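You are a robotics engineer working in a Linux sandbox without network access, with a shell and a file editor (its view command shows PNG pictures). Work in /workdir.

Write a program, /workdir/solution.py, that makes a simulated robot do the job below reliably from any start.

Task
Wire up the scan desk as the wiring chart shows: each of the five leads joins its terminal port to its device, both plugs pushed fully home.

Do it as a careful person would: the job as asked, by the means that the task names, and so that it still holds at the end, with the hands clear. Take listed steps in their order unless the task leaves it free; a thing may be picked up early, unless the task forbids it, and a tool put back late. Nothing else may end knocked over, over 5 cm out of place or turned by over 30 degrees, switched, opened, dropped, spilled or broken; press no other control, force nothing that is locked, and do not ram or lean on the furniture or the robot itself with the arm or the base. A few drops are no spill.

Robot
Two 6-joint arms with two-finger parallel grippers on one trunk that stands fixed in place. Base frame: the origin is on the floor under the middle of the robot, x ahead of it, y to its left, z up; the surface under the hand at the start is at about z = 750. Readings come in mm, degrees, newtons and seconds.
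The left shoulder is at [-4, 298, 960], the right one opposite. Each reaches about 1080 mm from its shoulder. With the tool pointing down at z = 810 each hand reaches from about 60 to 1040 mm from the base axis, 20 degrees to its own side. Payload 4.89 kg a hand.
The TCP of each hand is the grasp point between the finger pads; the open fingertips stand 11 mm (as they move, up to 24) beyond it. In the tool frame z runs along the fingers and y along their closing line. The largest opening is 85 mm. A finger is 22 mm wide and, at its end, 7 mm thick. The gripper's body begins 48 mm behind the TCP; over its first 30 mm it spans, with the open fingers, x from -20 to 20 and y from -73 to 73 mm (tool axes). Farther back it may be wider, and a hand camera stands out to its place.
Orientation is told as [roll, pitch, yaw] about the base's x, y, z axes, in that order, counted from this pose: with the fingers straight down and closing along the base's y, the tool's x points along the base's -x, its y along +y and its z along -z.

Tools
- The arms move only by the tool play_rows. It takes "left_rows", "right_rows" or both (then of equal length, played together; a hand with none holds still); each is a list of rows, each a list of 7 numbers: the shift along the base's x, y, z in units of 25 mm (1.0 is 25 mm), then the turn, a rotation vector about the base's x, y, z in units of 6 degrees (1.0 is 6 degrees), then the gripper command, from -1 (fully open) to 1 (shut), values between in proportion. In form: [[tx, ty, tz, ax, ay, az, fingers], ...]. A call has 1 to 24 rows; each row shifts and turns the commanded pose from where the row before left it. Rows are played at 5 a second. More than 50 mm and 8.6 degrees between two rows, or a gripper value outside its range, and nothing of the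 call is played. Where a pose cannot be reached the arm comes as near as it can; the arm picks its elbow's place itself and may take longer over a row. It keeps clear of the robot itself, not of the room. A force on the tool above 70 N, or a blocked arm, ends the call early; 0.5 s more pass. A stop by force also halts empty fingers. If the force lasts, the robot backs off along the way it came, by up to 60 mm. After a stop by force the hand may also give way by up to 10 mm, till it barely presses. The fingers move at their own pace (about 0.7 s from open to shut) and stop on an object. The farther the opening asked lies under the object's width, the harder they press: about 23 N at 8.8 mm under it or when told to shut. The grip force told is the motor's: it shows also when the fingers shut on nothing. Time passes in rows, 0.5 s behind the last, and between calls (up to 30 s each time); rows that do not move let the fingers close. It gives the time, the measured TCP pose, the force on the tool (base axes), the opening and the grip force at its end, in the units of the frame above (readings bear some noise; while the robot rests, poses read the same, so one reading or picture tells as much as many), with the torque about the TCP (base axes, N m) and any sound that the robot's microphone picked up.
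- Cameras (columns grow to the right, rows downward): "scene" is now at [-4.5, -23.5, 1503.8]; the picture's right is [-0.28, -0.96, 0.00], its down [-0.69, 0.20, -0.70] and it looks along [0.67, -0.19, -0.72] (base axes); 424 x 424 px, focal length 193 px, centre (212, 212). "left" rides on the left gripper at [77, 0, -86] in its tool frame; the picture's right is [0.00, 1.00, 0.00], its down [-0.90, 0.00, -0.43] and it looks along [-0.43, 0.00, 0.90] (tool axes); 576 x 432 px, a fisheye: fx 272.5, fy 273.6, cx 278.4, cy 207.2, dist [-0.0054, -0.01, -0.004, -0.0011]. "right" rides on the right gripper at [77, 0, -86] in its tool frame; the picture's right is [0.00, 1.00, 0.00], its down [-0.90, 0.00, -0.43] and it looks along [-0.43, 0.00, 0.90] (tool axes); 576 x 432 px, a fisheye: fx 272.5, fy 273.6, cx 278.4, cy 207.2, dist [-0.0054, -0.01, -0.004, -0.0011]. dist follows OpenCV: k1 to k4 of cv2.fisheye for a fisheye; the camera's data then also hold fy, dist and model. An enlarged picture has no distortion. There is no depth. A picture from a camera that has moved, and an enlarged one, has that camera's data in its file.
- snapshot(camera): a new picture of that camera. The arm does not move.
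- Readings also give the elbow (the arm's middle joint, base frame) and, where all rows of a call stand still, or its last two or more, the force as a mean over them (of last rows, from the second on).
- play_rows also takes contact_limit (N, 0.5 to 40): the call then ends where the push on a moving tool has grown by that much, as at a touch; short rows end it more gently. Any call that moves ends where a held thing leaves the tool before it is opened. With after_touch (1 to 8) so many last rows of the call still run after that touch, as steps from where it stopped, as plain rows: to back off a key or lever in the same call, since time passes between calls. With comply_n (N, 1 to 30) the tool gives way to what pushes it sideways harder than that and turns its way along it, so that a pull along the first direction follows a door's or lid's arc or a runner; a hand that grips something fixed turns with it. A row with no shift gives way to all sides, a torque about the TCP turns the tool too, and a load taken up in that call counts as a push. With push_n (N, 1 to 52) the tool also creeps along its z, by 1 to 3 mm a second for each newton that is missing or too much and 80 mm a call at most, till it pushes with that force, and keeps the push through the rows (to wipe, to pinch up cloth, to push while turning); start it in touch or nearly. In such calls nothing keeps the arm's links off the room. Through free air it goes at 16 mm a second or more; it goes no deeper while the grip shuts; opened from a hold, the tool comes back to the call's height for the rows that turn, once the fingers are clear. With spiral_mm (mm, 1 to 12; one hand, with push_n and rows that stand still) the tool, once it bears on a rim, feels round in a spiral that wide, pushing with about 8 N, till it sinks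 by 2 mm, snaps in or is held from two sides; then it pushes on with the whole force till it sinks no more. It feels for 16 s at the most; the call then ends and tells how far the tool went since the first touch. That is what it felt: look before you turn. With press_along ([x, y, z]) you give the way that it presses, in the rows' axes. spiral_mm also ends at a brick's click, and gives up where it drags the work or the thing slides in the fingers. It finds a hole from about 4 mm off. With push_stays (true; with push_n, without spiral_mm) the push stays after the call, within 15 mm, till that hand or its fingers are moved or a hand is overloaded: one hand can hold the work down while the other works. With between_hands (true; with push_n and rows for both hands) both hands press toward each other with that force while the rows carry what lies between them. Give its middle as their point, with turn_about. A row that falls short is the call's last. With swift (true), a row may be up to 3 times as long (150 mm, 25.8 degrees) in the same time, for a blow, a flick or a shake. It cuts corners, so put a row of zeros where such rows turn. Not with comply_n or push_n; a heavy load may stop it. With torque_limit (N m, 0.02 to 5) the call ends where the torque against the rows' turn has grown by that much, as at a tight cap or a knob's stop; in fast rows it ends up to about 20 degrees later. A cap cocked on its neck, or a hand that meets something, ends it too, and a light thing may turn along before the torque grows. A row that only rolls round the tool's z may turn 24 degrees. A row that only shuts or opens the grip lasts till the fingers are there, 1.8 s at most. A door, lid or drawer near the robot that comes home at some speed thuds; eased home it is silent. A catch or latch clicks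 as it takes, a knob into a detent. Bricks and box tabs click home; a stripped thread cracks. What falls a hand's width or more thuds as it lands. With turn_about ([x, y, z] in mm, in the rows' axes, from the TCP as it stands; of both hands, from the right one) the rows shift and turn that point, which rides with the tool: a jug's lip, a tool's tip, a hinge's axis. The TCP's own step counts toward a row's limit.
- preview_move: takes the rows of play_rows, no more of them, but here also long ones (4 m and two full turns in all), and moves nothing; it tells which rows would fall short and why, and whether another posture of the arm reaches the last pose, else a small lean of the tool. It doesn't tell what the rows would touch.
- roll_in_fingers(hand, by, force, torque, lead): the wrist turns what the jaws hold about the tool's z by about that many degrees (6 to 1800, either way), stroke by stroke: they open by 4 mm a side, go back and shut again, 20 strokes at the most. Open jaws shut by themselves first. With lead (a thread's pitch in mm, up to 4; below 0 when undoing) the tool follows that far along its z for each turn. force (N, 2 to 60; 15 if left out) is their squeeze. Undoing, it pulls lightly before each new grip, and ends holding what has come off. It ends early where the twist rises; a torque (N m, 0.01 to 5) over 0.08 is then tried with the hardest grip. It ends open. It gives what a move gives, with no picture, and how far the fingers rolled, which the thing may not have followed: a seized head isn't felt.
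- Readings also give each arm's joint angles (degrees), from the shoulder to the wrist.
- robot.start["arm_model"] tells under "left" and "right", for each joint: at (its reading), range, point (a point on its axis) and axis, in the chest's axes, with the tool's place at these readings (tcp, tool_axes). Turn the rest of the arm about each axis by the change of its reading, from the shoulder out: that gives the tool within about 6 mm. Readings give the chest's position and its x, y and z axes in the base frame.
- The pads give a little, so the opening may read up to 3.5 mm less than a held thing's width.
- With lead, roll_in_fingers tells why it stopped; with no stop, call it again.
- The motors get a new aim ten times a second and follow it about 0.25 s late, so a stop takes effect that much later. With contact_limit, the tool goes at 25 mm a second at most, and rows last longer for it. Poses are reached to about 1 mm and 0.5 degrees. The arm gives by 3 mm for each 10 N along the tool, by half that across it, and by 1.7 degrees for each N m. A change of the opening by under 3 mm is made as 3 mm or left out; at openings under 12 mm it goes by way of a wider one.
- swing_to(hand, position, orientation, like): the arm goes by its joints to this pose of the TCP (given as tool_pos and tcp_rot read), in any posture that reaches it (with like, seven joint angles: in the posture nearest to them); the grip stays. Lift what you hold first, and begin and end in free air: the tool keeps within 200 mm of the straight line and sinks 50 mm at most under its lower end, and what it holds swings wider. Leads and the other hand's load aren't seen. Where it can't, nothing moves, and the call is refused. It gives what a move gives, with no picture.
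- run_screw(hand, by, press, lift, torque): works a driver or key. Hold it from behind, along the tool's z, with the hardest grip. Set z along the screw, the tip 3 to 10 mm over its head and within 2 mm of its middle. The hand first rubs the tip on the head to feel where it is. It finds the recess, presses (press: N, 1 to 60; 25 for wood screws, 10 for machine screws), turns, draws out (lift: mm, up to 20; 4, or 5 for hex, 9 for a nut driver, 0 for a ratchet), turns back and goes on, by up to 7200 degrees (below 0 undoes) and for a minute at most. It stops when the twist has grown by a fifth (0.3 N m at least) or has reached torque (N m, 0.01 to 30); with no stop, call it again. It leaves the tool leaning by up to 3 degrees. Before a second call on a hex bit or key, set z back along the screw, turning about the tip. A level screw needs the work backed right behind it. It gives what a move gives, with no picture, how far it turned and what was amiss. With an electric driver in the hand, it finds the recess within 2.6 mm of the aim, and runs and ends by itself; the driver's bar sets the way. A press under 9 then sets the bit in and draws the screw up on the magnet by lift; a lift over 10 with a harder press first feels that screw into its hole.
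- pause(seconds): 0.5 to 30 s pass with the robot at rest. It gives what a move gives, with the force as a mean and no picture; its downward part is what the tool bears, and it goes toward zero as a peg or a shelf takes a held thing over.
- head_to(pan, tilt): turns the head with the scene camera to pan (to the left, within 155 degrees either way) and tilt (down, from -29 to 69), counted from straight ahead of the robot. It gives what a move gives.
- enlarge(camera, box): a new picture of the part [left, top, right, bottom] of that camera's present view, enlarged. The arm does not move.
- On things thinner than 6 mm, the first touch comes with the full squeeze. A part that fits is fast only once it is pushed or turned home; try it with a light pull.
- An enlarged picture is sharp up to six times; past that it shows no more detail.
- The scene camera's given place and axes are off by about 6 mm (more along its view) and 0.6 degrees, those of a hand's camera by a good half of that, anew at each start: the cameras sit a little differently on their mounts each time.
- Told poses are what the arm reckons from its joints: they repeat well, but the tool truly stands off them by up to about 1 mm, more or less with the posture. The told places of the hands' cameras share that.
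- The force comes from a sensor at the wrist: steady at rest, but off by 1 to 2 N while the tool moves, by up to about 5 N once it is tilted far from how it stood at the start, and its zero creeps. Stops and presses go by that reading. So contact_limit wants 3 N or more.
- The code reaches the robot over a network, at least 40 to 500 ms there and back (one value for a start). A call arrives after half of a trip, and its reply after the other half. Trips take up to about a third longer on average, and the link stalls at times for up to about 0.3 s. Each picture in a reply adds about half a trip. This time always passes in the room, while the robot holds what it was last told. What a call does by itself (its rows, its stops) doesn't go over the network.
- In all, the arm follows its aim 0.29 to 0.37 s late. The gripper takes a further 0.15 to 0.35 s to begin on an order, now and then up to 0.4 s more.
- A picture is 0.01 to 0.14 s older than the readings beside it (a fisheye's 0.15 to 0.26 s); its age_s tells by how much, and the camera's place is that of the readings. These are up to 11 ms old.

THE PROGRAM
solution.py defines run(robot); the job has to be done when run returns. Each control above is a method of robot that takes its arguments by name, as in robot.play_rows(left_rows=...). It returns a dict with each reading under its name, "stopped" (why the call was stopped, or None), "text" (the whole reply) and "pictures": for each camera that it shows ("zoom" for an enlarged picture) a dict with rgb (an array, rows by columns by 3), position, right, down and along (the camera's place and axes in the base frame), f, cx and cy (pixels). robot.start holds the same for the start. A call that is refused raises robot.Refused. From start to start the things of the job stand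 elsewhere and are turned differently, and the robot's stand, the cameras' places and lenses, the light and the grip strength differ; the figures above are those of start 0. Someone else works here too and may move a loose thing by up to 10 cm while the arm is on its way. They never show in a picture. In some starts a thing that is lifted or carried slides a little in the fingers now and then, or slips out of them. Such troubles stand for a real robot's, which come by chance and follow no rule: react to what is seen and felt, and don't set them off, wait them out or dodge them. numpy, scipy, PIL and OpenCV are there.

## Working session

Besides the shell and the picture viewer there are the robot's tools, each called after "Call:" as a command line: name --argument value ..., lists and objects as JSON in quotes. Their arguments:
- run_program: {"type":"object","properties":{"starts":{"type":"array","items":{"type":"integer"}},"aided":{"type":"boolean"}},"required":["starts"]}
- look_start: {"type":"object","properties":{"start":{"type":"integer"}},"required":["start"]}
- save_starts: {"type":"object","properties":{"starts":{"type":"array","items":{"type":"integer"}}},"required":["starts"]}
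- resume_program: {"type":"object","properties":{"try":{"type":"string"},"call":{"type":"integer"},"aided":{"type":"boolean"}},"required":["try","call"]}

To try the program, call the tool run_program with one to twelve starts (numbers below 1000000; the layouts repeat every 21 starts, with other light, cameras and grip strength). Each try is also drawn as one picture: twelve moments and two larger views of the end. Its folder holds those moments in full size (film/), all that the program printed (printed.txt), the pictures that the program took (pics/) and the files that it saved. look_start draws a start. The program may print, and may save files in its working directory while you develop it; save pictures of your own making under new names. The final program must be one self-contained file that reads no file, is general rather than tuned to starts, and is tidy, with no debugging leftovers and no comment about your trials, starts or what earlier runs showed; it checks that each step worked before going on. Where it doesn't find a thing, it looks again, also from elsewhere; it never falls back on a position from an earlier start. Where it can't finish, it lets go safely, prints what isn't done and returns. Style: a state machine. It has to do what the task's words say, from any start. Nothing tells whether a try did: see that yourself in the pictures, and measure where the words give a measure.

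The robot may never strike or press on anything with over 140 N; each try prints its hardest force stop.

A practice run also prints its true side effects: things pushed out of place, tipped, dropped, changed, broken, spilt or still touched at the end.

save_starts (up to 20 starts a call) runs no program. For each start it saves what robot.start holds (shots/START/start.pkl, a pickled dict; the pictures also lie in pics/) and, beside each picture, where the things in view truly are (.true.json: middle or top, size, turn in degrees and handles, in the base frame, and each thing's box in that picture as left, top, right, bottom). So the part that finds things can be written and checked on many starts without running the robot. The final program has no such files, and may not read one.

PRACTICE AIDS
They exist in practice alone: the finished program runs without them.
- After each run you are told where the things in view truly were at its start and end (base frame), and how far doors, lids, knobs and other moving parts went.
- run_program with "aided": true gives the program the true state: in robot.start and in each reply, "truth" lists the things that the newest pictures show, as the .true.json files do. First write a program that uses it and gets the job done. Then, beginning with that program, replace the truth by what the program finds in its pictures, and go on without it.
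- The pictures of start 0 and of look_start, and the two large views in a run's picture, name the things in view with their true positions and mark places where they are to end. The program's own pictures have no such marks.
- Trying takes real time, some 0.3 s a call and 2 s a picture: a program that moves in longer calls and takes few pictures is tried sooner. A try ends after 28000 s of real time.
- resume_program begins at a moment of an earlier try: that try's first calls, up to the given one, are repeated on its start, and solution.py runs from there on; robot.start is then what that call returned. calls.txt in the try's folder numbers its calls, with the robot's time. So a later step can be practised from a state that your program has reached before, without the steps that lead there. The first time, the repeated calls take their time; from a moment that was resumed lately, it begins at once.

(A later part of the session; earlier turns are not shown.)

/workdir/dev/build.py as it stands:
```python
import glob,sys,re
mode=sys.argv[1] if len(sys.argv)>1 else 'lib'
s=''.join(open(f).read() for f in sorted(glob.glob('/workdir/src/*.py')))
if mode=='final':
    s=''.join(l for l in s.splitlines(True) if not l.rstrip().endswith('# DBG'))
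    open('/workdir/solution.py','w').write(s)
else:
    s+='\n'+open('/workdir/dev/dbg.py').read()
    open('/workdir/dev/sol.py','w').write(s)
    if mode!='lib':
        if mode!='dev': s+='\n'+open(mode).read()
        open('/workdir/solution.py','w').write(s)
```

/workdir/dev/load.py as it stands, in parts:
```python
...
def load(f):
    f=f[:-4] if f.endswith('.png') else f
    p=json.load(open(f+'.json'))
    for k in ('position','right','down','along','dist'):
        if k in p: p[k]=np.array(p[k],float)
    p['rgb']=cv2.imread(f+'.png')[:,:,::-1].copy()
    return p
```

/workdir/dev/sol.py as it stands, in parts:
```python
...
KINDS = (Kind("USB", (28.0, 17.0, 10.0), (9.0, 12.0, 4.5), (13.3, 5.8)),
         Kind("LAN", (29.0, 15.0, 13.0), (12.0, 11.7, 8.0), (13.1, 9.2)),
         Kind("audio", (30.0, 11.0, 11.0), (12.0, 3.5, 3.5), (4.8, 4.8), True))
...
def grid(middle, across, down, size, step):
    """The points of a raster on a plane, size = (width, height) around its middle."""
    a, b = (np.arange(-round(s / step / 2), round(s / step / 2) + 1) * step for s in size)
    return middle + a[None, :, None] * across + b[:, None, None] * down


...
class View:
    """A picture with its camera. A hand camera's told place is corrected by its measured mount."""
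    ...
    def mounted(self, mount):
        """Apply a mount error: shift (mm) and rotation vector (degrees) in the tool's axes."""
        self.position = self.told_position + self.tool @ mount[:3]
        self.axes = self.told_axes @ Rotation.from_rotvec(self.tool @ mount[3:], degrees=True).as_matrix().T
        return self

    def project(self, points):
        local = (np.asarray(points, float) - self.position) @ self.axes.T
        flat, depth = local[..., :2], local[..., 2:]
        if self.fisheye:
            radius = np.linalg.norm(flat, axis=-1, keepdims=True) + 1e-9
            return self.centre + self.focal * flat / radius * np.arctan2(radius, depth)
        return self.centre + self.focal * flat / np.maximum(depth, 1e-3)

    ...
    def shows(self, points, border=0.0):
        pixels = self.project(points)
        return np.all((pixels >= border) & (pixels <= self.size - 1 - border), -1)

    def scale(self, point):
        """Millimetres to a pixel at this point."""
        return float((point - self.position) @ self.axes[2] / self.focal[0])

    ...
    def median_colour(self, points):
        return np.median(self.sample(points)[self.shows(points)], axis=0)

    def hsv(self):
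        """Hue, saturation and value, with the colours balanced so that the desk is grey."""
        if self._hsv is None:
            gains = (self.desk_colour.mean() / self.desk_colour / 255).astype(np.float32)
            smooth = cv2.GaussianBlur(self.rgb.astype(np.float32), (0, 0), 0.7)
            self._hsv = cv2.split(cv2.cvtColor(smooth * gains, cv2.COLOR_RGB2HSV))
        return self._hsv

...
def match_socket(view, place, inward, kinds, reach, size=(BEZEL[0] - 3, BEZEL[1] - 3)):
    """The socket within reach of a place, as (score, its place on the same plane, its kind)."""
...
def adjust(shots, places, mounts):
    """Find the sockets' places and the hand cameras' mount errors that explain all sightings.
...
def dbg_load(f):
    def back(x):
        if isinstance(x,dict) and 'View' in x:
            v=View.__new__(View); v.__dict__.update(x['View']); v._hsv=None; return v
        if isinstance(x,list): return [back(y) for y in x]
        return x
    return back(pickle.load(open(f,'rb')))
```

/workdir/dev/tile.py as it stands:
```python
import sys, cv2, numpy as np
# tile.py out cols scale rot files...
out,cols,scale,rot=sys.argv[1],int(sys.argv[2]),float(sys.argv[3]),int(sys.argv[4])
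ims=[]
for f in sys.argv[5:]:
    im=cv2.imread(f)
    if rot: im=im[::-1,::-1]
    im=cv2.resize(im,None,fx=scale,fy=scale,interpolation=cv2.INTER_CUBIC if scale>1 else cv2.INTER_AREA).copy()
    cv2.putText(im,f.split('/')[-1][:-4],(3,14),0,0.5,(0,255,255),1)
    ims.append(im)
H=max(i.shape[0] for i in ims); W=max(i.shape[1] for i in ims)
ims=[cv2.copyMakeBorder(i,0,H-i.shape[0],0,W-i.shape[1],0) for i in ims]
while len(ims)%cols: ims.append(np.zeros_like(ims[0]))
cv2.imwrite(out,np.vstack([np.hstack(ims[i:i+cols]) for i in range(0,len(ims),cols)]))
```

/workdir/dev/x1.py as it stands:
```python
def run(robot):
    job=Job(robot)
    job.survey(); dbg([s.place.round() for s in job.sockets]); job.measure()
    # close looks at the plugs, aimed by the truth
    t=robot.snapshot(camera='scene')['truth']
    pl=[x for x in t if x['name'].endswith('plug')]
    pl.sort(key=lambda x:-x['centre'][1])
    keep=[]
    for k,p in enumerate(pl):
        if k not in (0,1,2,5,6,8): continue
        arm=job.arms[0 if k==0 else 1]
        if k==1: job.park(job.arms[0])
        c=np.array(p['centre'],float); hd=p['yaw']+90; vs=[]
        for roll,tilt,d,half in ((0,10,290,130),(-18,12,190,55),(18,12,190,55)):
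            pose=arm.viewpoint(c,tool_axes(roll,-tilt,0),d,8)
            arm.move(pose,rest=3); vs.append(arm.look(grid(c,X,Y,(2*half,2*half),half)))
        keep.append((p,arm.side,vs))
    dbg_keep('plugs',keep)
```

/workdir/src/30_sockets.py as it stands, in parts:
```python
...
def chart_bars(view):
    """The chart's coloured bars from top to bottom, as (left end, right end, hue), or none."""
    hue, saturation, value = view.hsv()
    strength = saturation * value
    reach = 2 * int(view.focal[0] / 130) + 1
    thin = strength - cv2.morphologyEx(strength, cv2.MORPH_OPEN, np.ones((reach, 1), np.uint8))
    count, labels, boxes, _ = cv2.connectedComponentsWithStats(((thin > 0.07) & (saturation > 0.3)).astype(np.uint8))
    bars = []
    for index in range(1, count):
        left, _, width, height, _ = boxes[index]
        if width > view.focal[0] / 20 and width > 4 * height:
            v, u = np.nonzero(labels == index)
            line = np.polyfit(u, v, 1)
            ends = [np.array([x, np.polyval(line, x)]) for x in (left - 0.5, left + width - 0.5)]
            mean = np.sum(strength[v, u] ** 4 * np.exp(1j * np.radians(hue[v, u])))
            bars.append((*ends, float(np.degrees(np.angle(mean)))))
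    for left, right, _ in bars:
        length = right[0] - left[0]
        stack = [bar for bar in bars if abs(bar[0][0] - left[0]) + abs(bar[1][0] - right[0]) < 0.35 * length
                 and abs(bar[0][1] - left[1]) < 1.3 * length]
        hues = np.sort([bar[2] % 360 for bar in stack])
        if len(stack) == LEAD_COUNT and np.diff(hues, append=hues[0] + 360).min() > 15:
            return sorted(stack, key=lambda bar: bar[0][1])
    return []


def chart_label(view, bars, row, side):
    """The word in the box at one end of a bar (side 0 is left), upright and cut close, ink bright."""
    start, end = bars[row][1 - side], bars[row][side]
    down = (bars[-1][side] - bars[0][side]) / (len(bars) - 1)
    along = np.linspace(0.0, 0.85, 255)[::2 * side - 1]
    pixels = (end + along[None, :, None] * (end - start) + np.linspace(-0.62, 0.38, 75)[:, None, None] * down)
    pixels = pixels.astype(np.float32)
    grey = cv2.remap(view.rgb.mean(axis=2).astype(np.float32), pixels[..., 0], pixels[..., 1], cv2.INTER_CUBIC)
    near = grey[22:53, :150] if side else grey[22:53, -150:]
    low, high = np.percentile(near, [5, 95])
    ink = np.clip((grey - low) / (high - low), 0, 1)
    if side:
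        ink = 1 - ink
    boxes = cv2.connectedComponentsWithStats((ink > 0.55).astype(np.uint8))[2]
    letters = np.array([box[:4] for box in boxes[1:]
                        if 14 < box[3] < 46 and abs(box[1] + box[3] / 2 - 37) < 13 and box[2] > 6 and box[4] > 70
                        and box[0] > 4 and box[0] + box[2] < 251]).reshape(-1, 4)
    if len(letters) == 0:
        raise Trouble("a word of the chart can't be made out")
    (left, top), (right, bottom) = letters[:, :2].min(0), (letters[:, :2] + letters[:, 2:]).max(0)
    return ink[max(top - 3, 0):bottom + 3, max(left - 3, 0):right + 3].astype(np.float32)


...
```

```bash
cd /workdir && ls runs/011_start0/pics | grep png | tr '\n' ' '; python dev/tile.py view/t.png 3 1 0 runs/011_start0/pics/00{5,6,7,8}_zoom.png runs/011_start12/pics/008_zoom.png runs/005_start11/pics/006_zoom.png; cat runs/011_start0/pics/008_zoom.json
```

```text
000_left.png 000_right.png 000_scene.png 005_scene.png 006_zoom.png 007_zoom.png 008_zoom.png 009_zoom.png 010_zoom.png 011_zoom.png {"position": [6.0, -13.0, 1520.6], "right": [-0.1407, -0.99, 0.0], "down": [-0.5675, 0.0807, -0.8194], "along": [0.8112, -0.1153, -0.5732], "f": 844.1, "cx": -122.4, "cy": 96.2, "age_s": 0.038}[ WARN:0@0.006] global loadsave.cpp:275 findDecoder imread_('runs/011_start0/pics/005_zoom.png'): can't open/read file: check file path/integrity
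Traceback (most recent call last):
  File "/workdir/dev/tile.py", line 8, in <module>
    im=cv2.resize(im,None,fx=scale,fy=scale,interpolation=cv2.INTER_CUBIC if scale>1 else cv2.INTER_AREA).copy()
       ~~~~~~~~~~^^^^^^^^^^^^^^^^^^^^^^^^^^^^^^^^^^^^^^^^^^^^^^^^^^^^^^^^^^^^^^^^^^^^^^^^^^^^^^^^^^^^^^^^
cv2.error: OpenCV(4.12.0) /io/opencv/modules/imgproc/src/resize.cpp:4208: error: (-215:Assertion failed) !ssize.empty() in function 'resize'
```

View /workdir/view/t.png

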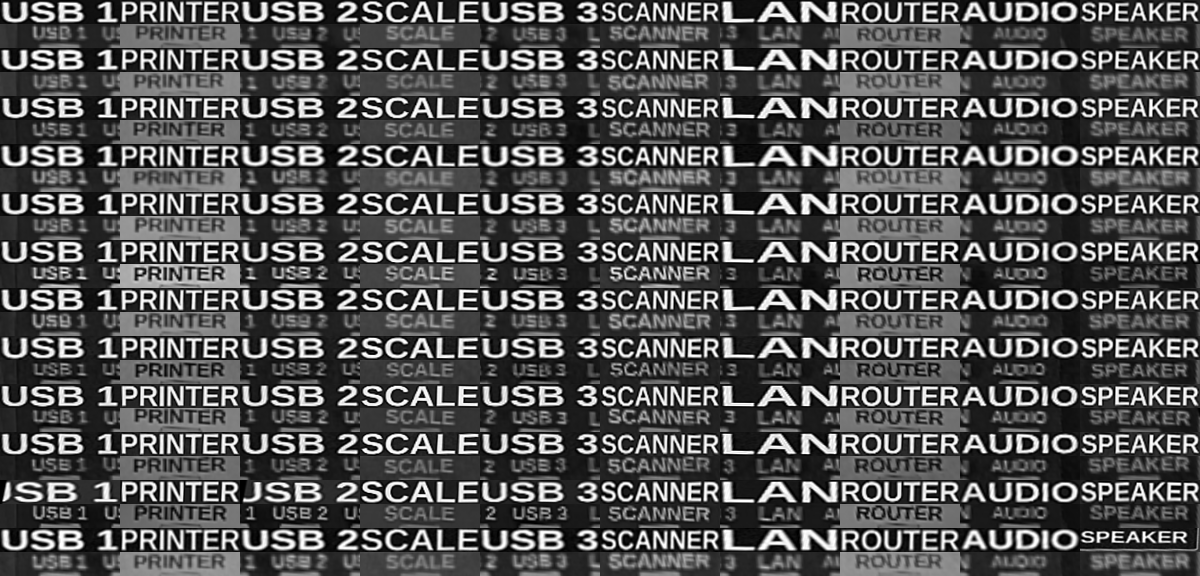

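```bash
cd /workdir && python dev/tile.py view/t.png 3 1 0 runs/011_start0/pics/0{06,07,08,09}_zoom.png runs/011_start12/pics/009_zoom.png runs/011_start15/pics/009_zoom.png; cat runs/011_start0/pics/009_zoom.json
```

```text
{"position": [6.0, -13.0, 1520.6], "right": [-0.1407, -0.99, 0.0], "down": [-0.5675, 0.0807, -0.8194], "along": [0.8112, -0.1153, -0.5732], "f": 564.7, "cx": 310.0, "cy": 312.9, "age_s": 0.032}
```

View /workdir/view/t.png

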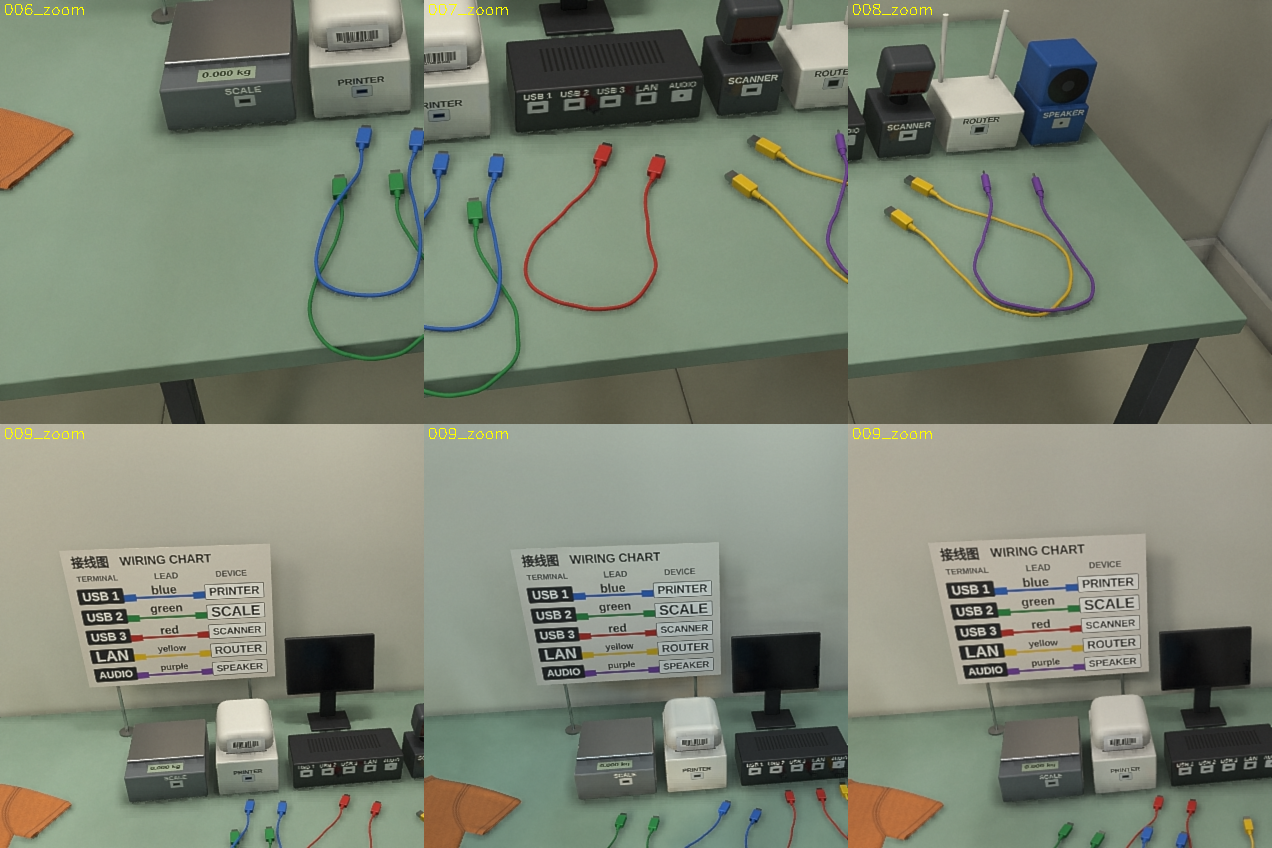

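```bash
cd /workdir && python - <<'E'
s=open('src/30_sockets.py').read()
a=s.index("    hue, saturation, value = view.hsv()\n    strength"); b=s.index("    bars = []\n")
s=s[:a]+'''    smooth = cv2.GaussianBlur(view.rgb, (0, 0), 0.7)
    paper = cv2.medianBlur(smooth, 2 * int(view.focal[0] / 40) + 1) + np.float32(8)
    relative = (smooth + np.float32(8)) / paper
    strength = np.ptp(relative, axis=2) / np.maximum(relative.max(axis=2), 0.7)
    hue = view.hsv()[0]
    count, labels, boxes, _ = cv2.connectedComponentsWithStats((strength > 0.22).astype(np.uint8))
'''+s[b:]
s=s.replace('''                        and box[0] > 4 and box[0] + box[2] < 251]).reshape(-1, 4)''','''                        and box[4] > 0.25 * box[2] * box[3] and box[0] > 4 and box[0] + box[2] < 251]).reshape(-1, 4)''')
open('src/30_sockets.py','w').write(s)
E
python dev/build.py dev/x1.py && python dev/t1.py 2>&1 | cut -c1-150 | awk 'NR%2==1{printf "%s ",substr($0,length($0)-32)} NR%2==0{print substr($0,1,32)}'; cat > dev/t2.py <<'E'
import sys,time; sys.path.insert(0,'/workdir/dev')
from sol import *; from load import load
for s in (0,12,15,18):
    d=f'/workdir/runs/011_start{s}/pics/'
    v=View(load(d+'007_zoom'))
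    for n in ('009','010','011'):
        view=View(load(d+n+'_zoom'))
        view.desk_colour=v.median_colour(grid(np.array([750,-200,750.]),X,Y,(200,300),5))
        print(s,n,np.round([b[2] for b in chart_bars(view)]))
E
python dev/t2.py
```

```text
d encoder is fallbacked to CV_8U. 0 10 0.1s [908. 902.] [ 263.  11
03  0.3   0.14  0.24  0.26  0.22] 1 10 0.1s [888. 902.] [ 261.  11
31 0.01 0.31 0.16 0.26 0.28 0.24] 2 10 0.1s [930. 926.] [ 267.  12
37 0.02 0.33 0.14 0.26 0.28 0.26] 3 10 0.1s [919. 921.] [ 264.  11
3  0.01 0.31 0.17 0.28 0.23 0.27] 4 10 0.1s [920. 918.] [ 263.  11
34 0.   0.29 0.18 0.25 0.24 0.24] 5 10 0.1s [919. 923.] [ 266.  12
    0.32  0.14  0.28  0.28  0.32] 6 10 0.1s [917. 916.] [ 268.  12
35 0.01 0.3  0.18 0.28 0.28 0.25] 7 10 0.1s [915. 920.] [ 261.  11
32 0.   0.32 0.13 0.27 0.27 0.31] 8 10 0.1s [926. 909.] [ 268.  12
25 0.06 0.31 0.16 0.23 0.27 0.31] 9 10 0.1s [926. 943.] [ 268.  12
01  0.27  0.15  0.22  0.28  0.32] 10 10 0.1s [936. 930.] [ 270.  1
38 0.04 0.32 0.18 0.24 0.28 0.27] 11 10 0.1s [926. 932.] [ 267.  1
35 0.03 0.3  0.17 0.27 0.26 0.23] 0 009 []
0 010 []
0 011 []
12 009 []
12 010 []
12 011 []
15 009 []
15 010 []
15 011 []
18 009 []
18 010 []
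18 011 []
```

```bash
cd /workdir && cat > dev/t3.py <<'E'
import sys,time; sys.path.insert(0,'/workdir/dev')
from sol import *; from load import load
o=[]
for s in (0,12):
    d=f'/workdir/runs/011_start{s}/pics/'
    view=View(load(d+'009_zoom'))
    smooth = cv2.GaussianBlur(view.rgb, (0, 0), 0.7)
    paper = cv2.medianBlur(smooth, 2 * int(view.focal[0] / 40) + 1) + np.float32(8)
    relative = (smooth + np.float32(8)) / paper
    strength = np.ptp(relative, axis=2) / np.maximum(relative.max(axis=2), 0.7)
    o.append(np.hstack([np.clip(strength*500,0,255),(strength>0.22)*255])[140:280])
cv2.imwrite('view/t.png',cv2.resize(np.vstack(o).astype(np.uint8),None,fx=1.5,fy=1.5))
E
python dev/t3.py
```

```text
(no output)
```

View /workdir/view/t.png

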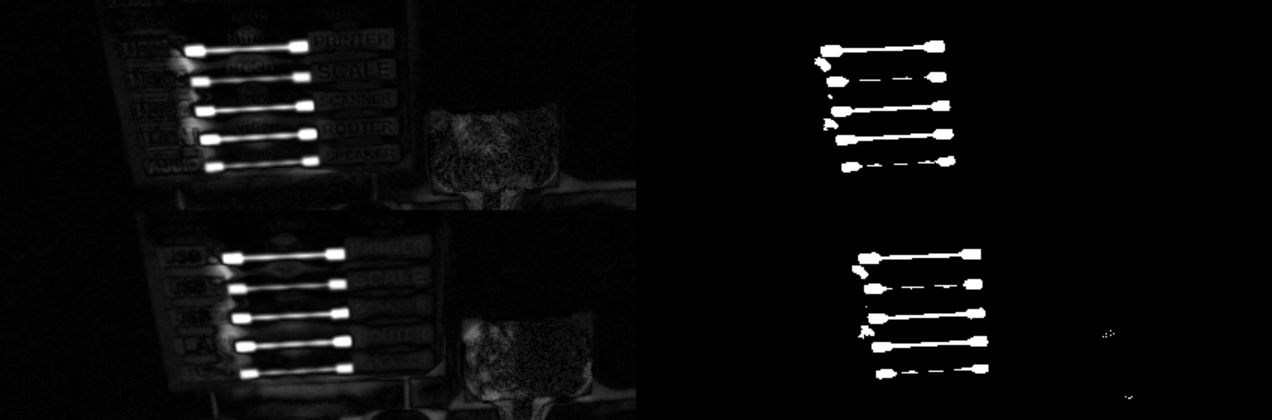

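```bash
cd /workdir && python - <<'E'
s=open('src/30_sockets.py').read()
a=s.index("    smooth = cv2.GaussianBlur(view.rgb, (0, 0), 0.7)\n    paper"); b=s.index("    for left, right, _ in bars:")
s=s[:a]+'''    rgb = view.rgb.astype(np.float32) + 8
    relative = cv2.GaussianBlur(rgb, (0, 0), 1.5, sigmaY=0.6) / cv2.GaussianBlur(rgb, (0, 0), view.focal[0] / 40)
    strength = np.ptp(relative, axis=2) / np.maximum(relative.max(axis=2), 0.8)
    hue = view.hsv()[0]
    _, labels, boxes, _ = cv2.connectedComponentsWithStats((strength > 0.12).astype(np.uint8))
    bars = []
    for index in np.flatnonzero(boxes[1:, 2] > np.maximum(view.focal[0] / 20, 4 * boxes[1:, 3])) + 1:
        v, u = np.nonzero(labels == index)
        weight = strength[v, u]
        line = np.polyfit(u, v, 1, w=weight)
        strong = u[weight > 0.5 * weight.max()]
        ends = [np.array([x, np.polyval(line, x)]) for x in (strong.min() - 0.5, strong.max() + 0.5)]
        mean = np.sum(weight ** 4 * np.exp(1j * np.radians(hue[v, u])))
        bars.append((*ends, float(np.degrees(np.angle(mean)))))
'''+s[b:]
s=s.replace("< 0.35 * length\n","< 0.5 * length\n")
open('src/30_sockets.py','w').write(s)
E
python dev/build.py dev/x1.py && python dev/t1.py 2>/dev/null | awk 'NR%2==1{printf "%s ",substr($0,length($0)-32)} NR%2==0{print substr($0,1,32)}'; python dev/t2.py | tr '\n' ';'
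```

```text
] [-136.  134.    1.   40.  -83.]     [2 1 3 0 4 7 5 8 6 9] 0.69 [
] [-136.  133.    2.   39.  -81.]     [2 1 3 0 4 7 5 8 6 9] 0.71 [
] [-135.  132.    2.   40.  -82.]     [2 1 3 0 4 7 5 8 6 9] 0.7 [0
] [-135.  132.    2.   40.  -81.]     [2 1 3 0 4 7 5 8 6 9] 0.69 [
] [-135.  136.    1.   39.  -83.]     [2 1 3 0 4 7 5 8 6 9] 0.68 [
] [-135.  138.    1.   38.  -84.]     [2 1 3 0 4 7 5 8 6 9] 0.69 [
] [-136.  134.    1.   40.  -83.]     [2 1 3 0 4 7 5 8 6 9] 0.69 [
] [-136.  136.    1.   39.  -83.]     [2 1 3 0 4 7 5 8 6 9] 0.69 [
] [-135.  136.    0.   39.  -83.]     [2 1 3 0 4 7 5 8 6 9] 0.66 [
] [-135.  135.    1.   39.  -82.]     [2 1 3 0 4 7 5 8 6 9] 0.68 [
] [-135.  136.    1.   39.  -82.]     [2 1 3 0 4 7 5 8 6 9] 0.7 [0
] [-136.  135.    1.   40.  -83.]     [2 1 3 0 4 7 5 8 6 9] 0.7 [0
0 009 [-134.  132.    1.   38.  -82.];0 010 [];0 011 [-133.  131.    1.   38.  -81.];12 009 [-133.  137.   -1.   37.  -84.];12 010 [];12 011 [-133.  136.   -1.   36.  -85.];15 009 [-132.  133.    0.   38.  -82.];15 010 [];15 011 [-132.  132.    0.   37.  -81.];18 009 [-135.  132.    2.   39.  -81.];18 010 [];18 011 [-135.  130.    3.   39.  -80.];
```

Call:
run_program --starts '[0,12,15,18]' --aided true

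```text
start 0: the program crashed; ended at 79 s after 48 calls; force stops 0; side effects: none; picture: runs/012_start0/film.png
truly, at the start (base frame, mm): green lead middle [646.0, -17.0, 752.0]; green plug middle [785.0, 14.0, 755.0], turned -91.0 degrees; green plug middle [784.0, -52.0, 755.0], turned -91.0 degrees; blue lead middle [724.0, -22.0, 756.0]; blue plug middle [869.0, -18.0, 755.0], turned -102.0 degrees; blue plug middle [856.0, -83.0, 755.0], turned -102.0 degrees; red lead middle [721.0, -179.0, 752.0]; red plug middle [860.0, -212.0, 755.0], turned -117.0 degrees; red plug middle [830.0, -271.0, 755.0], turned -117.0 degrees; yellow lead middle [704.0, -471.0, 752.0]; yellow plug middle [786.0, -364.0, 756.0], turned -60.0 degrees; yellow plug middle [845.0, -412.0, 756.0], turned -52.0 degrees; purple lead middle [699.0, -504.0, 754.0]; purple plug middle [844.0, -505.0, 756.0], turned -105.0 degrees; purple plug middle [828.0, -574.0, 755.0], turned -103.0 degrees
truly, at the end (base frame, mm): green lead middle [646.0, -17.0, 752.0]; green plug middle [785.0, 14.0, 755.0], turned -91.0 degrees; green plug middle [784.0, -52.0, 755.0], turned -91.0 degrees; blue lead middle [724.0, -22.0, 756.0]; blue plug middle [869.0, -18.0, 755.0], turned -102.0 degrees; blue plug middle [856.0, -83.0, 755.0], turned -102.0 degrees; red lead middle [721.0, -179.0, 752.0]; red plug middle [860.0, -212.0, 755.0], turned -117.0 degrees; red plug middle [830.0, -271.0, 755.0], turned -117.0 degrees; yellow lead middle [704.0, -471.0, 752.0]; yellow plug middle [786.0, -364.0, 756.0], turned -60.0 degrees; yellow plug middle [845.0, -412.0, 756.0], turned -52.0 degrees; purple lead middle [699.0, -504.0, 754.0]; purple plug middle [844.0, -505.0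, 756.0], turned -105.0 degrees; purple plug middle [828.0, -574.0, 755.0], turned -103.0 degrees
Traceback (most recent call last):
  File "solution.py", line 583, in run
    arm.move(pose,rest=3); vs.append(arm.look(grid(c,X,Y,(2*half,2*half),half)))
    ~~~~~~~~^^^^^^^^^^^^^
  File "solution.py", line 418, in move
    raise Trouble(f"the {self.side} arm fell short of its aim")
<run_path>.Trouble: the right arm fell short of its aim

start 12: the program crashed; ended at 98 s after 50 calls; force stops 0; side effects: none; picture: runs/012_start12/film.png
truly, at the start (base frame, mm): green lead middle [697.0, 90.0, 752.0]; green plug middle [839.0, 87.0, 755.0], turned -104.0 degrees; green plug middle [823.0, 23.0, 755.0], turned -105.0 degrees; blue lead middle [714.0, -82.0, 752.0]; blue plug middle [851.0, -118.0, 755.0], turned -118.0 degrees; blue plug middle [820.0, -177.0, 755.0], turned -118.0 degrees; red lead middle [727.0, -283.0, 753.0]; red plug middle [865.0, -322.0, 755.0], turned -93.0 degrees; yellow lead middle [733.0, -413.0, 752.0]; yellow plug middle [872.0, -374.0, 756.0], turned -94.0 degrees; yellow plug middle [873.0, -440.0, 756.0], turned -89.0 degrees; purple lead middle [683.0, -630.0, 752.0]; purple plug middle [787.0, -529.0, 755.0], turned -59.0 degrees; purple plug middle [821.0, -586.0, 755.0], turned -59.0 degrees
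truly, at the end (base frame, mm): green lead middle [697.0, 90.0, 752.0]; green plug middle [839.0, 87.0, 755.0], turned -104.0 degrees; green plug middle [823.0, 23.0, 755.0], turned -105.0 degrees; blue lead middle [714.0, -82.0, 752.0]; blue plug middle [851.0, -118.0, 755.0], turned -118.0 degrees; blue plug middle [820.0, -177.0, 755.0], turned -118.0 degrees; red lead middle [727.0, -283.0, 753.0]; red plug middle [867.0, -257.0, 755.0], turned -92.0 degrees; red plug middle [865.0, -322.0, 755.0], turned -93.0 degrees; yellow lead middle [733.0, -413.0, 752.0]; yellow plug middle [872.0, -374.0, 756.0], turned -94.0 degrees; yellow plug middle [873.0, -440.0, 756.0], turned -89.0 degrees; purple lead middle [683.0, -630.0, 752.0]; purple plug middle [787.0, -529.0, 755.0], turned -59.0 degrees; purple plug middle [821.0, -586.0, 755.0], turned -59.0 degrees
Traceback (most recent call last):
  File "solution.py", line 583, in run
    arm.move(pose,rest=3); vs.append(arm.look(grid(c,X,Y,(2*half,2*half),half)))
    ~~~~~~~~^^^^^^^^^^^^^
  File "solution.py", line 418, in move
    raise Trouble(f"the {self.side} arm fell short of its aim")
<run_path>.Trouble: the right arm fell short of its aim

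start 15: the program ran to its end; ended at 134 s after 75 calls; force stops 0; side effects: none; picture: runs/012_start15/film.png
truly, at the start (base frame, mm): green lead middle [678.0, 90.0, 752.0]; green plug middle [816.0, 53.0, 755.0], turned -118.0 degrees; green plug middle [784.0, -5.0, 755.0], turned -118.0 degrees; blue lead middle [645.0, -74.0, 752.0]; blue plug middle [785.0, -96.0, 755.0], turned -112.0 degrees; blue plug middle [760.0, -157.0, 755.0], turned -112.0 degrees; red lead middle [728.0, -111.0, 754.0]; red plug middle [868.0, -129.0, 755.0], turned -108.0 degrees; yellow lead middle [636.0, -305.0, 752.0]; yellow plug middle [779.0, -287.0, 756.0], turned -96.0 degrees; yellow plug middle [771.0, -353.0, 756.0], turned -96.0 degrees; purple lead middle [660.0, -506.0, 752.0]; purple plug middle [799.0, -465.0, 755.0], turned -87.0 degrees; purple plug middle [803.0, -530.0, 755.0], turned -87.0 degrees
truly, at the end (base frame, mm): green lead middle [678.0, 90.0, 752.0]; green plug middle [816.0, 53.0, 755.0], turned -118.0 degrees; green plug middle [784.0, -5.0, 755.0], turned -118.0 degrees; blue lead middle [645.0, -74.0, 752.0]; blue plug middle [785.0, -96.0, 755.0], turned -112.0 degrees; blue plug middle [760.0, -157.0, 755.0], turned -112.0 degrees; red lead middle [728.0, -111.0, 754.0]; red plug middle [868.0, -129.0, 755.0], turned -108.0 degrees; red plug middle [848.0, -192.0, 755.0], turned -108.0 degrees; yellow lead middle [636.0, -305.0, 752.0]; yellow plug middle [779.0, -287.0, 756.0], turned -96.0 degrees; yellow plug middle [771.0, -353.0, 756.0], turned -96.0 degrees; purple lead middle [660.0, -506.0, 752.0]; purple plug middle [799.0, -465.0, 755.0], turned -87.0 degrees; purple plug middle [803.0,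 -530.0, 755.0], turned -87.0 degrees

start 18: the program ran to its end; ended at 138 s after 77 calls; force stops 0; side effects: none; picture: runs/012_start18/film.png
truly, at the start (base frame, mm): green lead middle [582.0, -9.0, 746.0]; green plug middle [712.0, 47.0, 755.0], turned -80.0 degrees; green plug middle [723.0, -18.0, 755.0], turned -80.0 degrees; blue lead middle [665.0, -188.0, 753.0]; blue plug middle [764.0, -84.0, 755.0], turned -62.0 degrees; blue plug middle [796.0, -141.0, 755.0], turned -62.0 degrees; red lead middle [695.0, -314.0, 755.0]; red plug middle [811.0, -230.0, 755.0], turned -67.0 degrees; red plug middle [836.0, -291.0, 755.0], turned -69.0 degrees; yellow lead middle [673.0, -345.0, 754.0]; yellow plug middle [821.0, -385.0, 757.0], turned -107.0 degrees; yellow plug middle [776.0, -425.0, 756.0], turned -117.0 degrees; purple lead middle [638.0, -568.0, 752.0]; purple plug middle [782.0, -578.0, 755.0], turned -107.0 degrees; purple plug middle [763.0, -641.0, 755.0], turned -107.0 degrees
truly, at the end (base frame, mm): green lead middle [582.0, -9.0, 746.0]; green plug middle [712.0, 47.0, 755.0], turned -80.0 degrees; green plug middle [723.0, -18.0, 755.0], turned -80.0 degrees; blue lead middle [665.0, -188.0, 753.0]; blue plug middle [764.0, -84.0, 755.0], turned -62.0 degrees; blue plug middle [796.0, -141.0, 755.0], turned -62.0 degrees; red lead middle [695.0, -314.0, 755.0]; red plug middle [811.0, -230.0, 755.0], turned -67.0 degrees; red plug middle [836.0, -291.0, 755.0], turned -69.0 degrees; yellow lead middle [673.0, -345.0, 754.0]; yellow plug middle [821.0, -385.0, 757.0], turned -107.0 degrees; yellow plug middle [776.0, -425.0, 756.0], turned -117.0 degrees; purple lead middle [638.0, -568.0,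 752.0]; purple plug middle [782.0, -578.0, 755.0], turned -107.0 degrees; purple plug middle [763.0, -641.0, 755.0], turned -107.0 degrees
```

```bash
cd /workdir; cut -c1-170 runs/012_start0/log.txt | tail -23; tail -1 runs/012_start12/log.txt | cut -c1-400; python - <<'E'
import pickle,numpy as np
st=pickle.load(open('shots/0/start.pkl','rb'))
for j in st['arm_model']['right'].items(): print(j)
E
cat > dev/t4.py <<'E'
import sys,time; sys.path.insert(0,'/workdir/dev')
from sol import *
np.set_printoptions(precision=2,suppress=True,linewidth=200)
for s in (0,12,15,18):
    shots,places,chart=dbg_load(f'/workdir/runs/012_start{s}/shots.pkl'); places=np.array(places)
    print(s,[[int(i) for i,_ in sh[2]] for sh in shots])
    t=time.time(); P,M,e=adjust(shots,places,np.zeros((2,6))); print(time.time()-t,np.sort(e)[-5:],np.median(e)); print(M)
    for rep in range(1):
        d=P[0]-P[-1]; inward=np.cross(d,Z); inward/=np.linalg.norm(inward)
        new=[]; K={}
        for a,v,_ in shots:
            v.mounted(M[a]); S=[]
            for i,p in enumerate(P):
                if v.shows(p,16/v.scale(p)):
                    sc,q,k=match_socket(v,p,inward,KINDS,3)
                    K.setdefault(i,[]).append((k.name[0] if k else '-')+'%d'%(sc*100))
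                    if sc>0.6: S.append((i,v.project(q)))
            new.append((a,v,S))
        P,M,e=adjust(new,P,M); print(np.sort(e)[-5:],np.median(e)); print(M); print(P.T); print(K)
E
python dev/t4.py
```

```text
    . 4.80 r 6 p [449.2 -749.6 1100.3] e [-0.8 0.4 0.3] F [0.3 -0.6 -0.4] w 85.30 
[array([909., 129., 794.]), array([908., -14., 794.]), array([ 906., -134.,  794.]), array([ 906., -178.,  794.]), array([ 905., -222.,  794.]), array([ 905., -266.,  794
    . 11.90 l 15 p [805.0 128.0 929.2] e [-0.5 -0.7 -0.2] F [-1.9 0.0 0.2] w 85.30 
    . 14.90 l 9 p [847.2 49.4 932.9] e [-0.4 -0.6 -0.1] F [-1.2 -0.2 0.0] w 85.30 
    . 18.40 l 12 p [846.9 99.7 932.9] e [0.2 -0.3 -0.1] F [-0.9 -0.6 0.3] w 85.30 
    . 21.10 l 8 p [847.7 20.5 933.3] e [0.3 -0.6 -0.2] F [-0.8 0.1 0.6] w 85.30 
    . 23.90 l 8 p [804.5 -15.2 930.0] e [0.2 -0.5 0.6] F [-1.6 -0.2 0.1] w 85.30 
    . 28.00 l 15 p [450.5 479.3 1100.7] e [0.5 -0.7 0.7] F [-0.2 0.1 0.4] w 85.30 
    . 31.50 r 13 p [797.9 -626.3 929.2] e [-0.3 0.2 0.1] F [-0.3 0.8 1.9] w 85.30 
    . 34.40 r 9 p [840.7 -582.3 933.2] e [-0.3 -0.6 0.7] F [0.7 -0.1 0.0] w 85.30 
    . 38.10 r 12 p [841.5 -408.6 933.1] e [-0.4 0.3 0.6] F [-0.9 -0.7 0.1] w 85.30 
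    . 40.80 r 8 p [843.3 -364.1 933.1] e [-0.3 0.0 0.2] F [0.8 -0.4 -0.2] w 85.30 
    . 43.60 r 8 p [801.5 -276.5 929.4] e [-0.5 0.2 0.3] F [0.2 -0.4 1.1] w 85.30 
    . 46.60 r 9 p [844.1 -231.2 933.0] e [-0.8 0.7 0.5] F [0.7 0.1 0.6] w 85.30 
    . 50.10 r 12 p [844.9 -58.8 933.0] e [-0.9 0.3 0.5] F [-0.4 -1.3 -0.1] w 85.30 
    . 52.90 r 8 p [846.6 -13.6 933.2] e [-0.9 0.7 0.3] F [0.4 -0.6 -0.5] w 85.30 
    . 57.90 r 19 p [448.9 -749.2 1100.7] e [-1.1 0.8 0.7] F [-0.4 -1.0 -0.4] w 85.30 
    . 62.30 l 17 p [786.2 13.5 960.4] e [0.4 -0.0 0.5] F [-0.4 -0.7 0.2] w 85.30 
    . 64.60 l 6 p [815.0 45.1 862.1] e [1.2 -0.1 1.0] F [-0.7 0.2 0.7] w 85.30 
    . 67.30 l 8 p [814.8 -17.7 861.6] e [0.9 0.5 0.8] F [-0.6 0.2 -0.3] w 85.30 
    . 71.40 l 15 p [449.5 479.2 1099.0] e [-0.5 -0.8 -1.0] F [-0.6 0.8 0.2] w 85.30 
    . 76.90 r 23 p [869.7 -16.6 960.3] e [-0.4 1.5 1.0] F [0.3 -0.7 0.3] w 85.30 
    . 78.80 r 6 p [887.0 3.1 893.8] e [-11.2 -10.4 33.4] F [-1.2 -0.9 -0.9] w 85.30  right hand out of reach, approached as far as the arm can: row 3 (row 3: joint 3 at i
    . 98.00 r 6 p [848.1 53.4 873.2] e [-3.7 -1.2 12.9] F [1.7 0.4 -0.5] w 85.00  right hand out of reach, approached as far as the arm can: row 3 (row 3: joint 3 at its end (1 is at the shoulder); short by 12.0 mm and 2.0 degrees)
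('at', [-28.47, 4.68, 0.0, 99.59, 104.35, 89.96, -28.41])
('range', [[-170.0, 170.0], [-95.0, 112.0], [0.0, 0.0], [2.0, 164.0], [-66.0, 273.0], [-170.0, 170.0], [-175.0, 175.0]])
('point', [[60.0, -420.0, 0.0], [125.8, -298.7, 0.0], [125.8, -298.7, 0.0], [93.9, -430.4, 423.6], [427.8, -611.5, 326.9], [488.3, -499.8, 326.9], [576.4, -547.5, 227.0]])
('axis', [[0.0, 0.0, 1.0], [0.4767, 0.8791, 0.0], [0.0, 0.0, 0.0], [0.4767, 0.8791, 0.0], [-0.4767, -0.8791, 0.0], [-0.8791, 0.4767, -0.0012], [0.0014, 0.0, -1.0]])
('slides', [False, False, False, False, False, False, False])
('tcp', [576.6, -547.5, 85.0])
('tool_axes', [[-1.0, 0.001, -0.0014], [0.001, 1.0, 0.0], [0.0014, 0.0, -1.0]])
0 [[0, 1], [0, 1], [3, 2, 0, 1], [0, 1], [2, 0, 1], [9, 8], [7, 9, 8], [7, 8], [7, 6, 5, 4], [6, 2, 4, 5, 3, 7], [6, 5, 2, 3, 4], [4, 1, 3, 2], [0, 1, 2]]
0.5932290554046631 [0.61 0.64 0.69 0.71 0.79] 0.21809333194027575
[[ 2.26 -0.51 -0.83 -0.12 -0.17 -0.53]
 [-3.17  0.8  -1.25  0.07  0.01  0.  ]]
[0.37 0.37 0.4  0.67 0.72] 0.16982766930377338
[[ 1.86  0.31 -1.27  0.05 -0.18 -0.53]
 [-3.17  0.55 -1.23  0.04 -0.11  0.01]]
[[ 914.36  914.35  914.46  914.47  914.31  914.16  914.16  914.09  914.24  914.11]
 [ 125.39  -19.53 -139.92 -184.94 -229.86 -274.94 -319.87 -409.94 -516.97 -642.17]
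 [ 792.66  792.63  792.42  792.43  792.52  792.75  792.67  792.61  792.49  792.6 ]]
{0: ['U99', 'U98', 'U98', 'U98', 'U99'], 1: ['U98', 'U97', 'U98', 'U97', 'U96', 'L33', 'U99', 'U98'], 2: ['U97', 'U99', 'U99', 'U99', 'U99', 'U99'], 3: ['U96', 'U99', 'U99', 'U99'], 8: ['L99', 'L99', 'L99'], 9: ['a98', 'a98', 'a28'], 6: ['a28', 'a98', 'a98', '--100'], 7: ['U99', 'U99', 'U99', 'U99'], 4: ['U99', 'U97', 'U98', 'U99'], 5: ['L99', 'L98', 'L99', 'U41']}
12 [[0, 1], [0, 1], [2, 3, 0, 1], [0, 1], [2, 3, 0, 1], [8, 9], [5, 9, 7, 8], [6, 7, 8], [6, 4, 7, 5], [4, 3, 5, 2, 7, 6], [3, 2, 4, 5, 1], [4, 6, 3, 2, 1], [0, 1], [0, 1]]
0.8929574489593506 [0.89 1.24 1.4  1.76 2.51] 0.20027005340749296
[[ 1.51 -1.66 -4.68 -0.15  0.22  0.06]
 [-0.59 -2.72  1.59 -0.27 -0.14 -0.04]]
[0.31 0.46 0.46 0.5  0.51] 0.13474876839201524
[[ 1.9  -1.26 -4.26 -0.07  0.19  0.09]
 [-1.01 -0.63  1.94  0.11  0.05  0.06]]
[[ 914.71  915.06  915.18  915.16  914.88  914.98  915.07  914.93  915.14  914.91]
 [  74.09  -70.77 -191.   -236.07 -281.13 -326.08 -371.05 -461.24 -568.44 -693.77]
 [ 793.17  792.97  792.77  792.8   793.    793.    792.87  792.87  792.76  792.94]]
{0: ['U99', 'U98', 'U99', 'U98', 'U98', 'U98', 'U98'], 1: ['U98', 'U99', 'U98', 'U98', 'U99', 'U97', 'U98', 'U98', 'U97'], 2: ['U86', 'U99', 'U99', 'U98', 'U97'], 3: ['U97', 'U98', 'U98', 'U97'], 8: ['L99', 'L98', 'L98'], 9: ['a97', 'a97', 'L-3'], 5: ['L55', 'L98', 'L97', 'L98', 'U45'], 6: ['--100', 'a96', 'a96', 'a98', 'a84'], 7: ['U98', 'U98', 'U98'], 4: ['U97', 'U98', 'U98', 'L55']}
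15 [[1, 0], [0], [0, 1], [0], [1, 0], [8, 9], [9, 7, 8], [9, 8, 7], [6, 7, 5, 8], [5, 6, 4, 7, 3], [6, 1, 2, 3, 4, 5], [5, 3, 2, 6, 4, 1], [2, 1]]
0.5479466915130615 [0.4  0.5  0.64 0.97 7.49] 0.20810207446571524
[[ 2.7  -1.38 -1.79 -0.03  0.71 -0.44]
 [ 2.52 -3.72 -6.15 -0.14 -0.42 -0.11]]
[0.13 0.13 0.16 0.24 0.24] 0.06538495863720901
[[ 4.   -0.69 -0.25 -0.08  0.22 -0.04]
 [ 2.79 -2.98 -5.77  0.03 -0.48 -0.09]]
[[ 915.22  914.38  914.4   914.43  914.47  914.64  914.64  914.57  914.55  914.47]
 [  74.19  -69.53 -189.39 -234.28 -279.28 -324.31 -369.28 -459.48 -566.55 -691.4 ]
 [ 793.19  793.31  793.24  793.18  793.12  793.08  793.09  793.04  793.09  793.22]]
{0: ['U99', 'U99', 'U99', 'U98', 'U99'], 1: ['U97', 'U97', 'U98', 'U97'], 9: ['a97', 'a96', 'a94'], 7: ['U97', 'U98', 'U97', 'U99'], 8: ['L98', 'L98'], 5: ['L98', 'L99', 'L98', 'L97'], 6: ['a96', 'a97', 'a96', 'a92'], 3: ['U98', 'U98', 'U97'], 4: ['U99', 'U98', 'U97'], 2: ['U98', 'U97', 'U98']}
18 [[0, 1], [0, 1], [1, 0, 3, 2], [1, 0], [2, 0, 1], [9, 8], [9, 7, 6, 8], [6, 9, 7, 8], [4, 6, 5, 7], [6, 3, 2, 4, 5], [2, 1, 5, 3, 4], [1, 3, 2, 4, 5], [0, 1], [1, 0]]
0.6492393016815186 [0.52 0.62 0.87 0.9  0.94] 0.22862392463192988
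[[ 1.12  0.69 -4.06  0.06  0.01  0.23]
 [ 0.07 -0.46  1.5  -0.19 -0.02  0.21]]
[0.35 0.53 0.66 0.67 0.79] 0.161420840027417
[[ 1.26  0.81 -4.11  0.13 -0.06  0.18]
 [-0.01 -0.68  1.7  -0.21 -0.02  0.18]]
[[ 914.36  914.55  914.38  914.3   914.13  914.15  914.17  913.95  913.9   913.64]
 [  74.47  -70.45 -190.51 -235.54 -280.53 -325.53 -370.57 -460.64 -567.67 -692.52]
 [ 792.62  792.47  792.56  792.6   792.65  792.69  792.6   792.64  792.91  793.02]]
{0: ['U98', 'U97', 'U98', 'U97', 'U98', 'U98', 'U99'], 1: ['U98', 'U96', 'U97', 'U98', 'U97', 'U98', 'U98'], 2: ['U95', 'U98', 'U99', 'U98', 'U98'], 8: ['L98', 'L98', 'L98'], 9: ['a96', 'a97', 'a96'], 6: ['a90', 'a93', 'a92', 'a93'], 7: ['U97', 'U98', 'U98'], 4: ['U97', 'U98', 'U98', 'U96'], 5: ['L97', 'L98', 'L97', 'L96'], 3: ['U98', 'U98', 'U97']}
```

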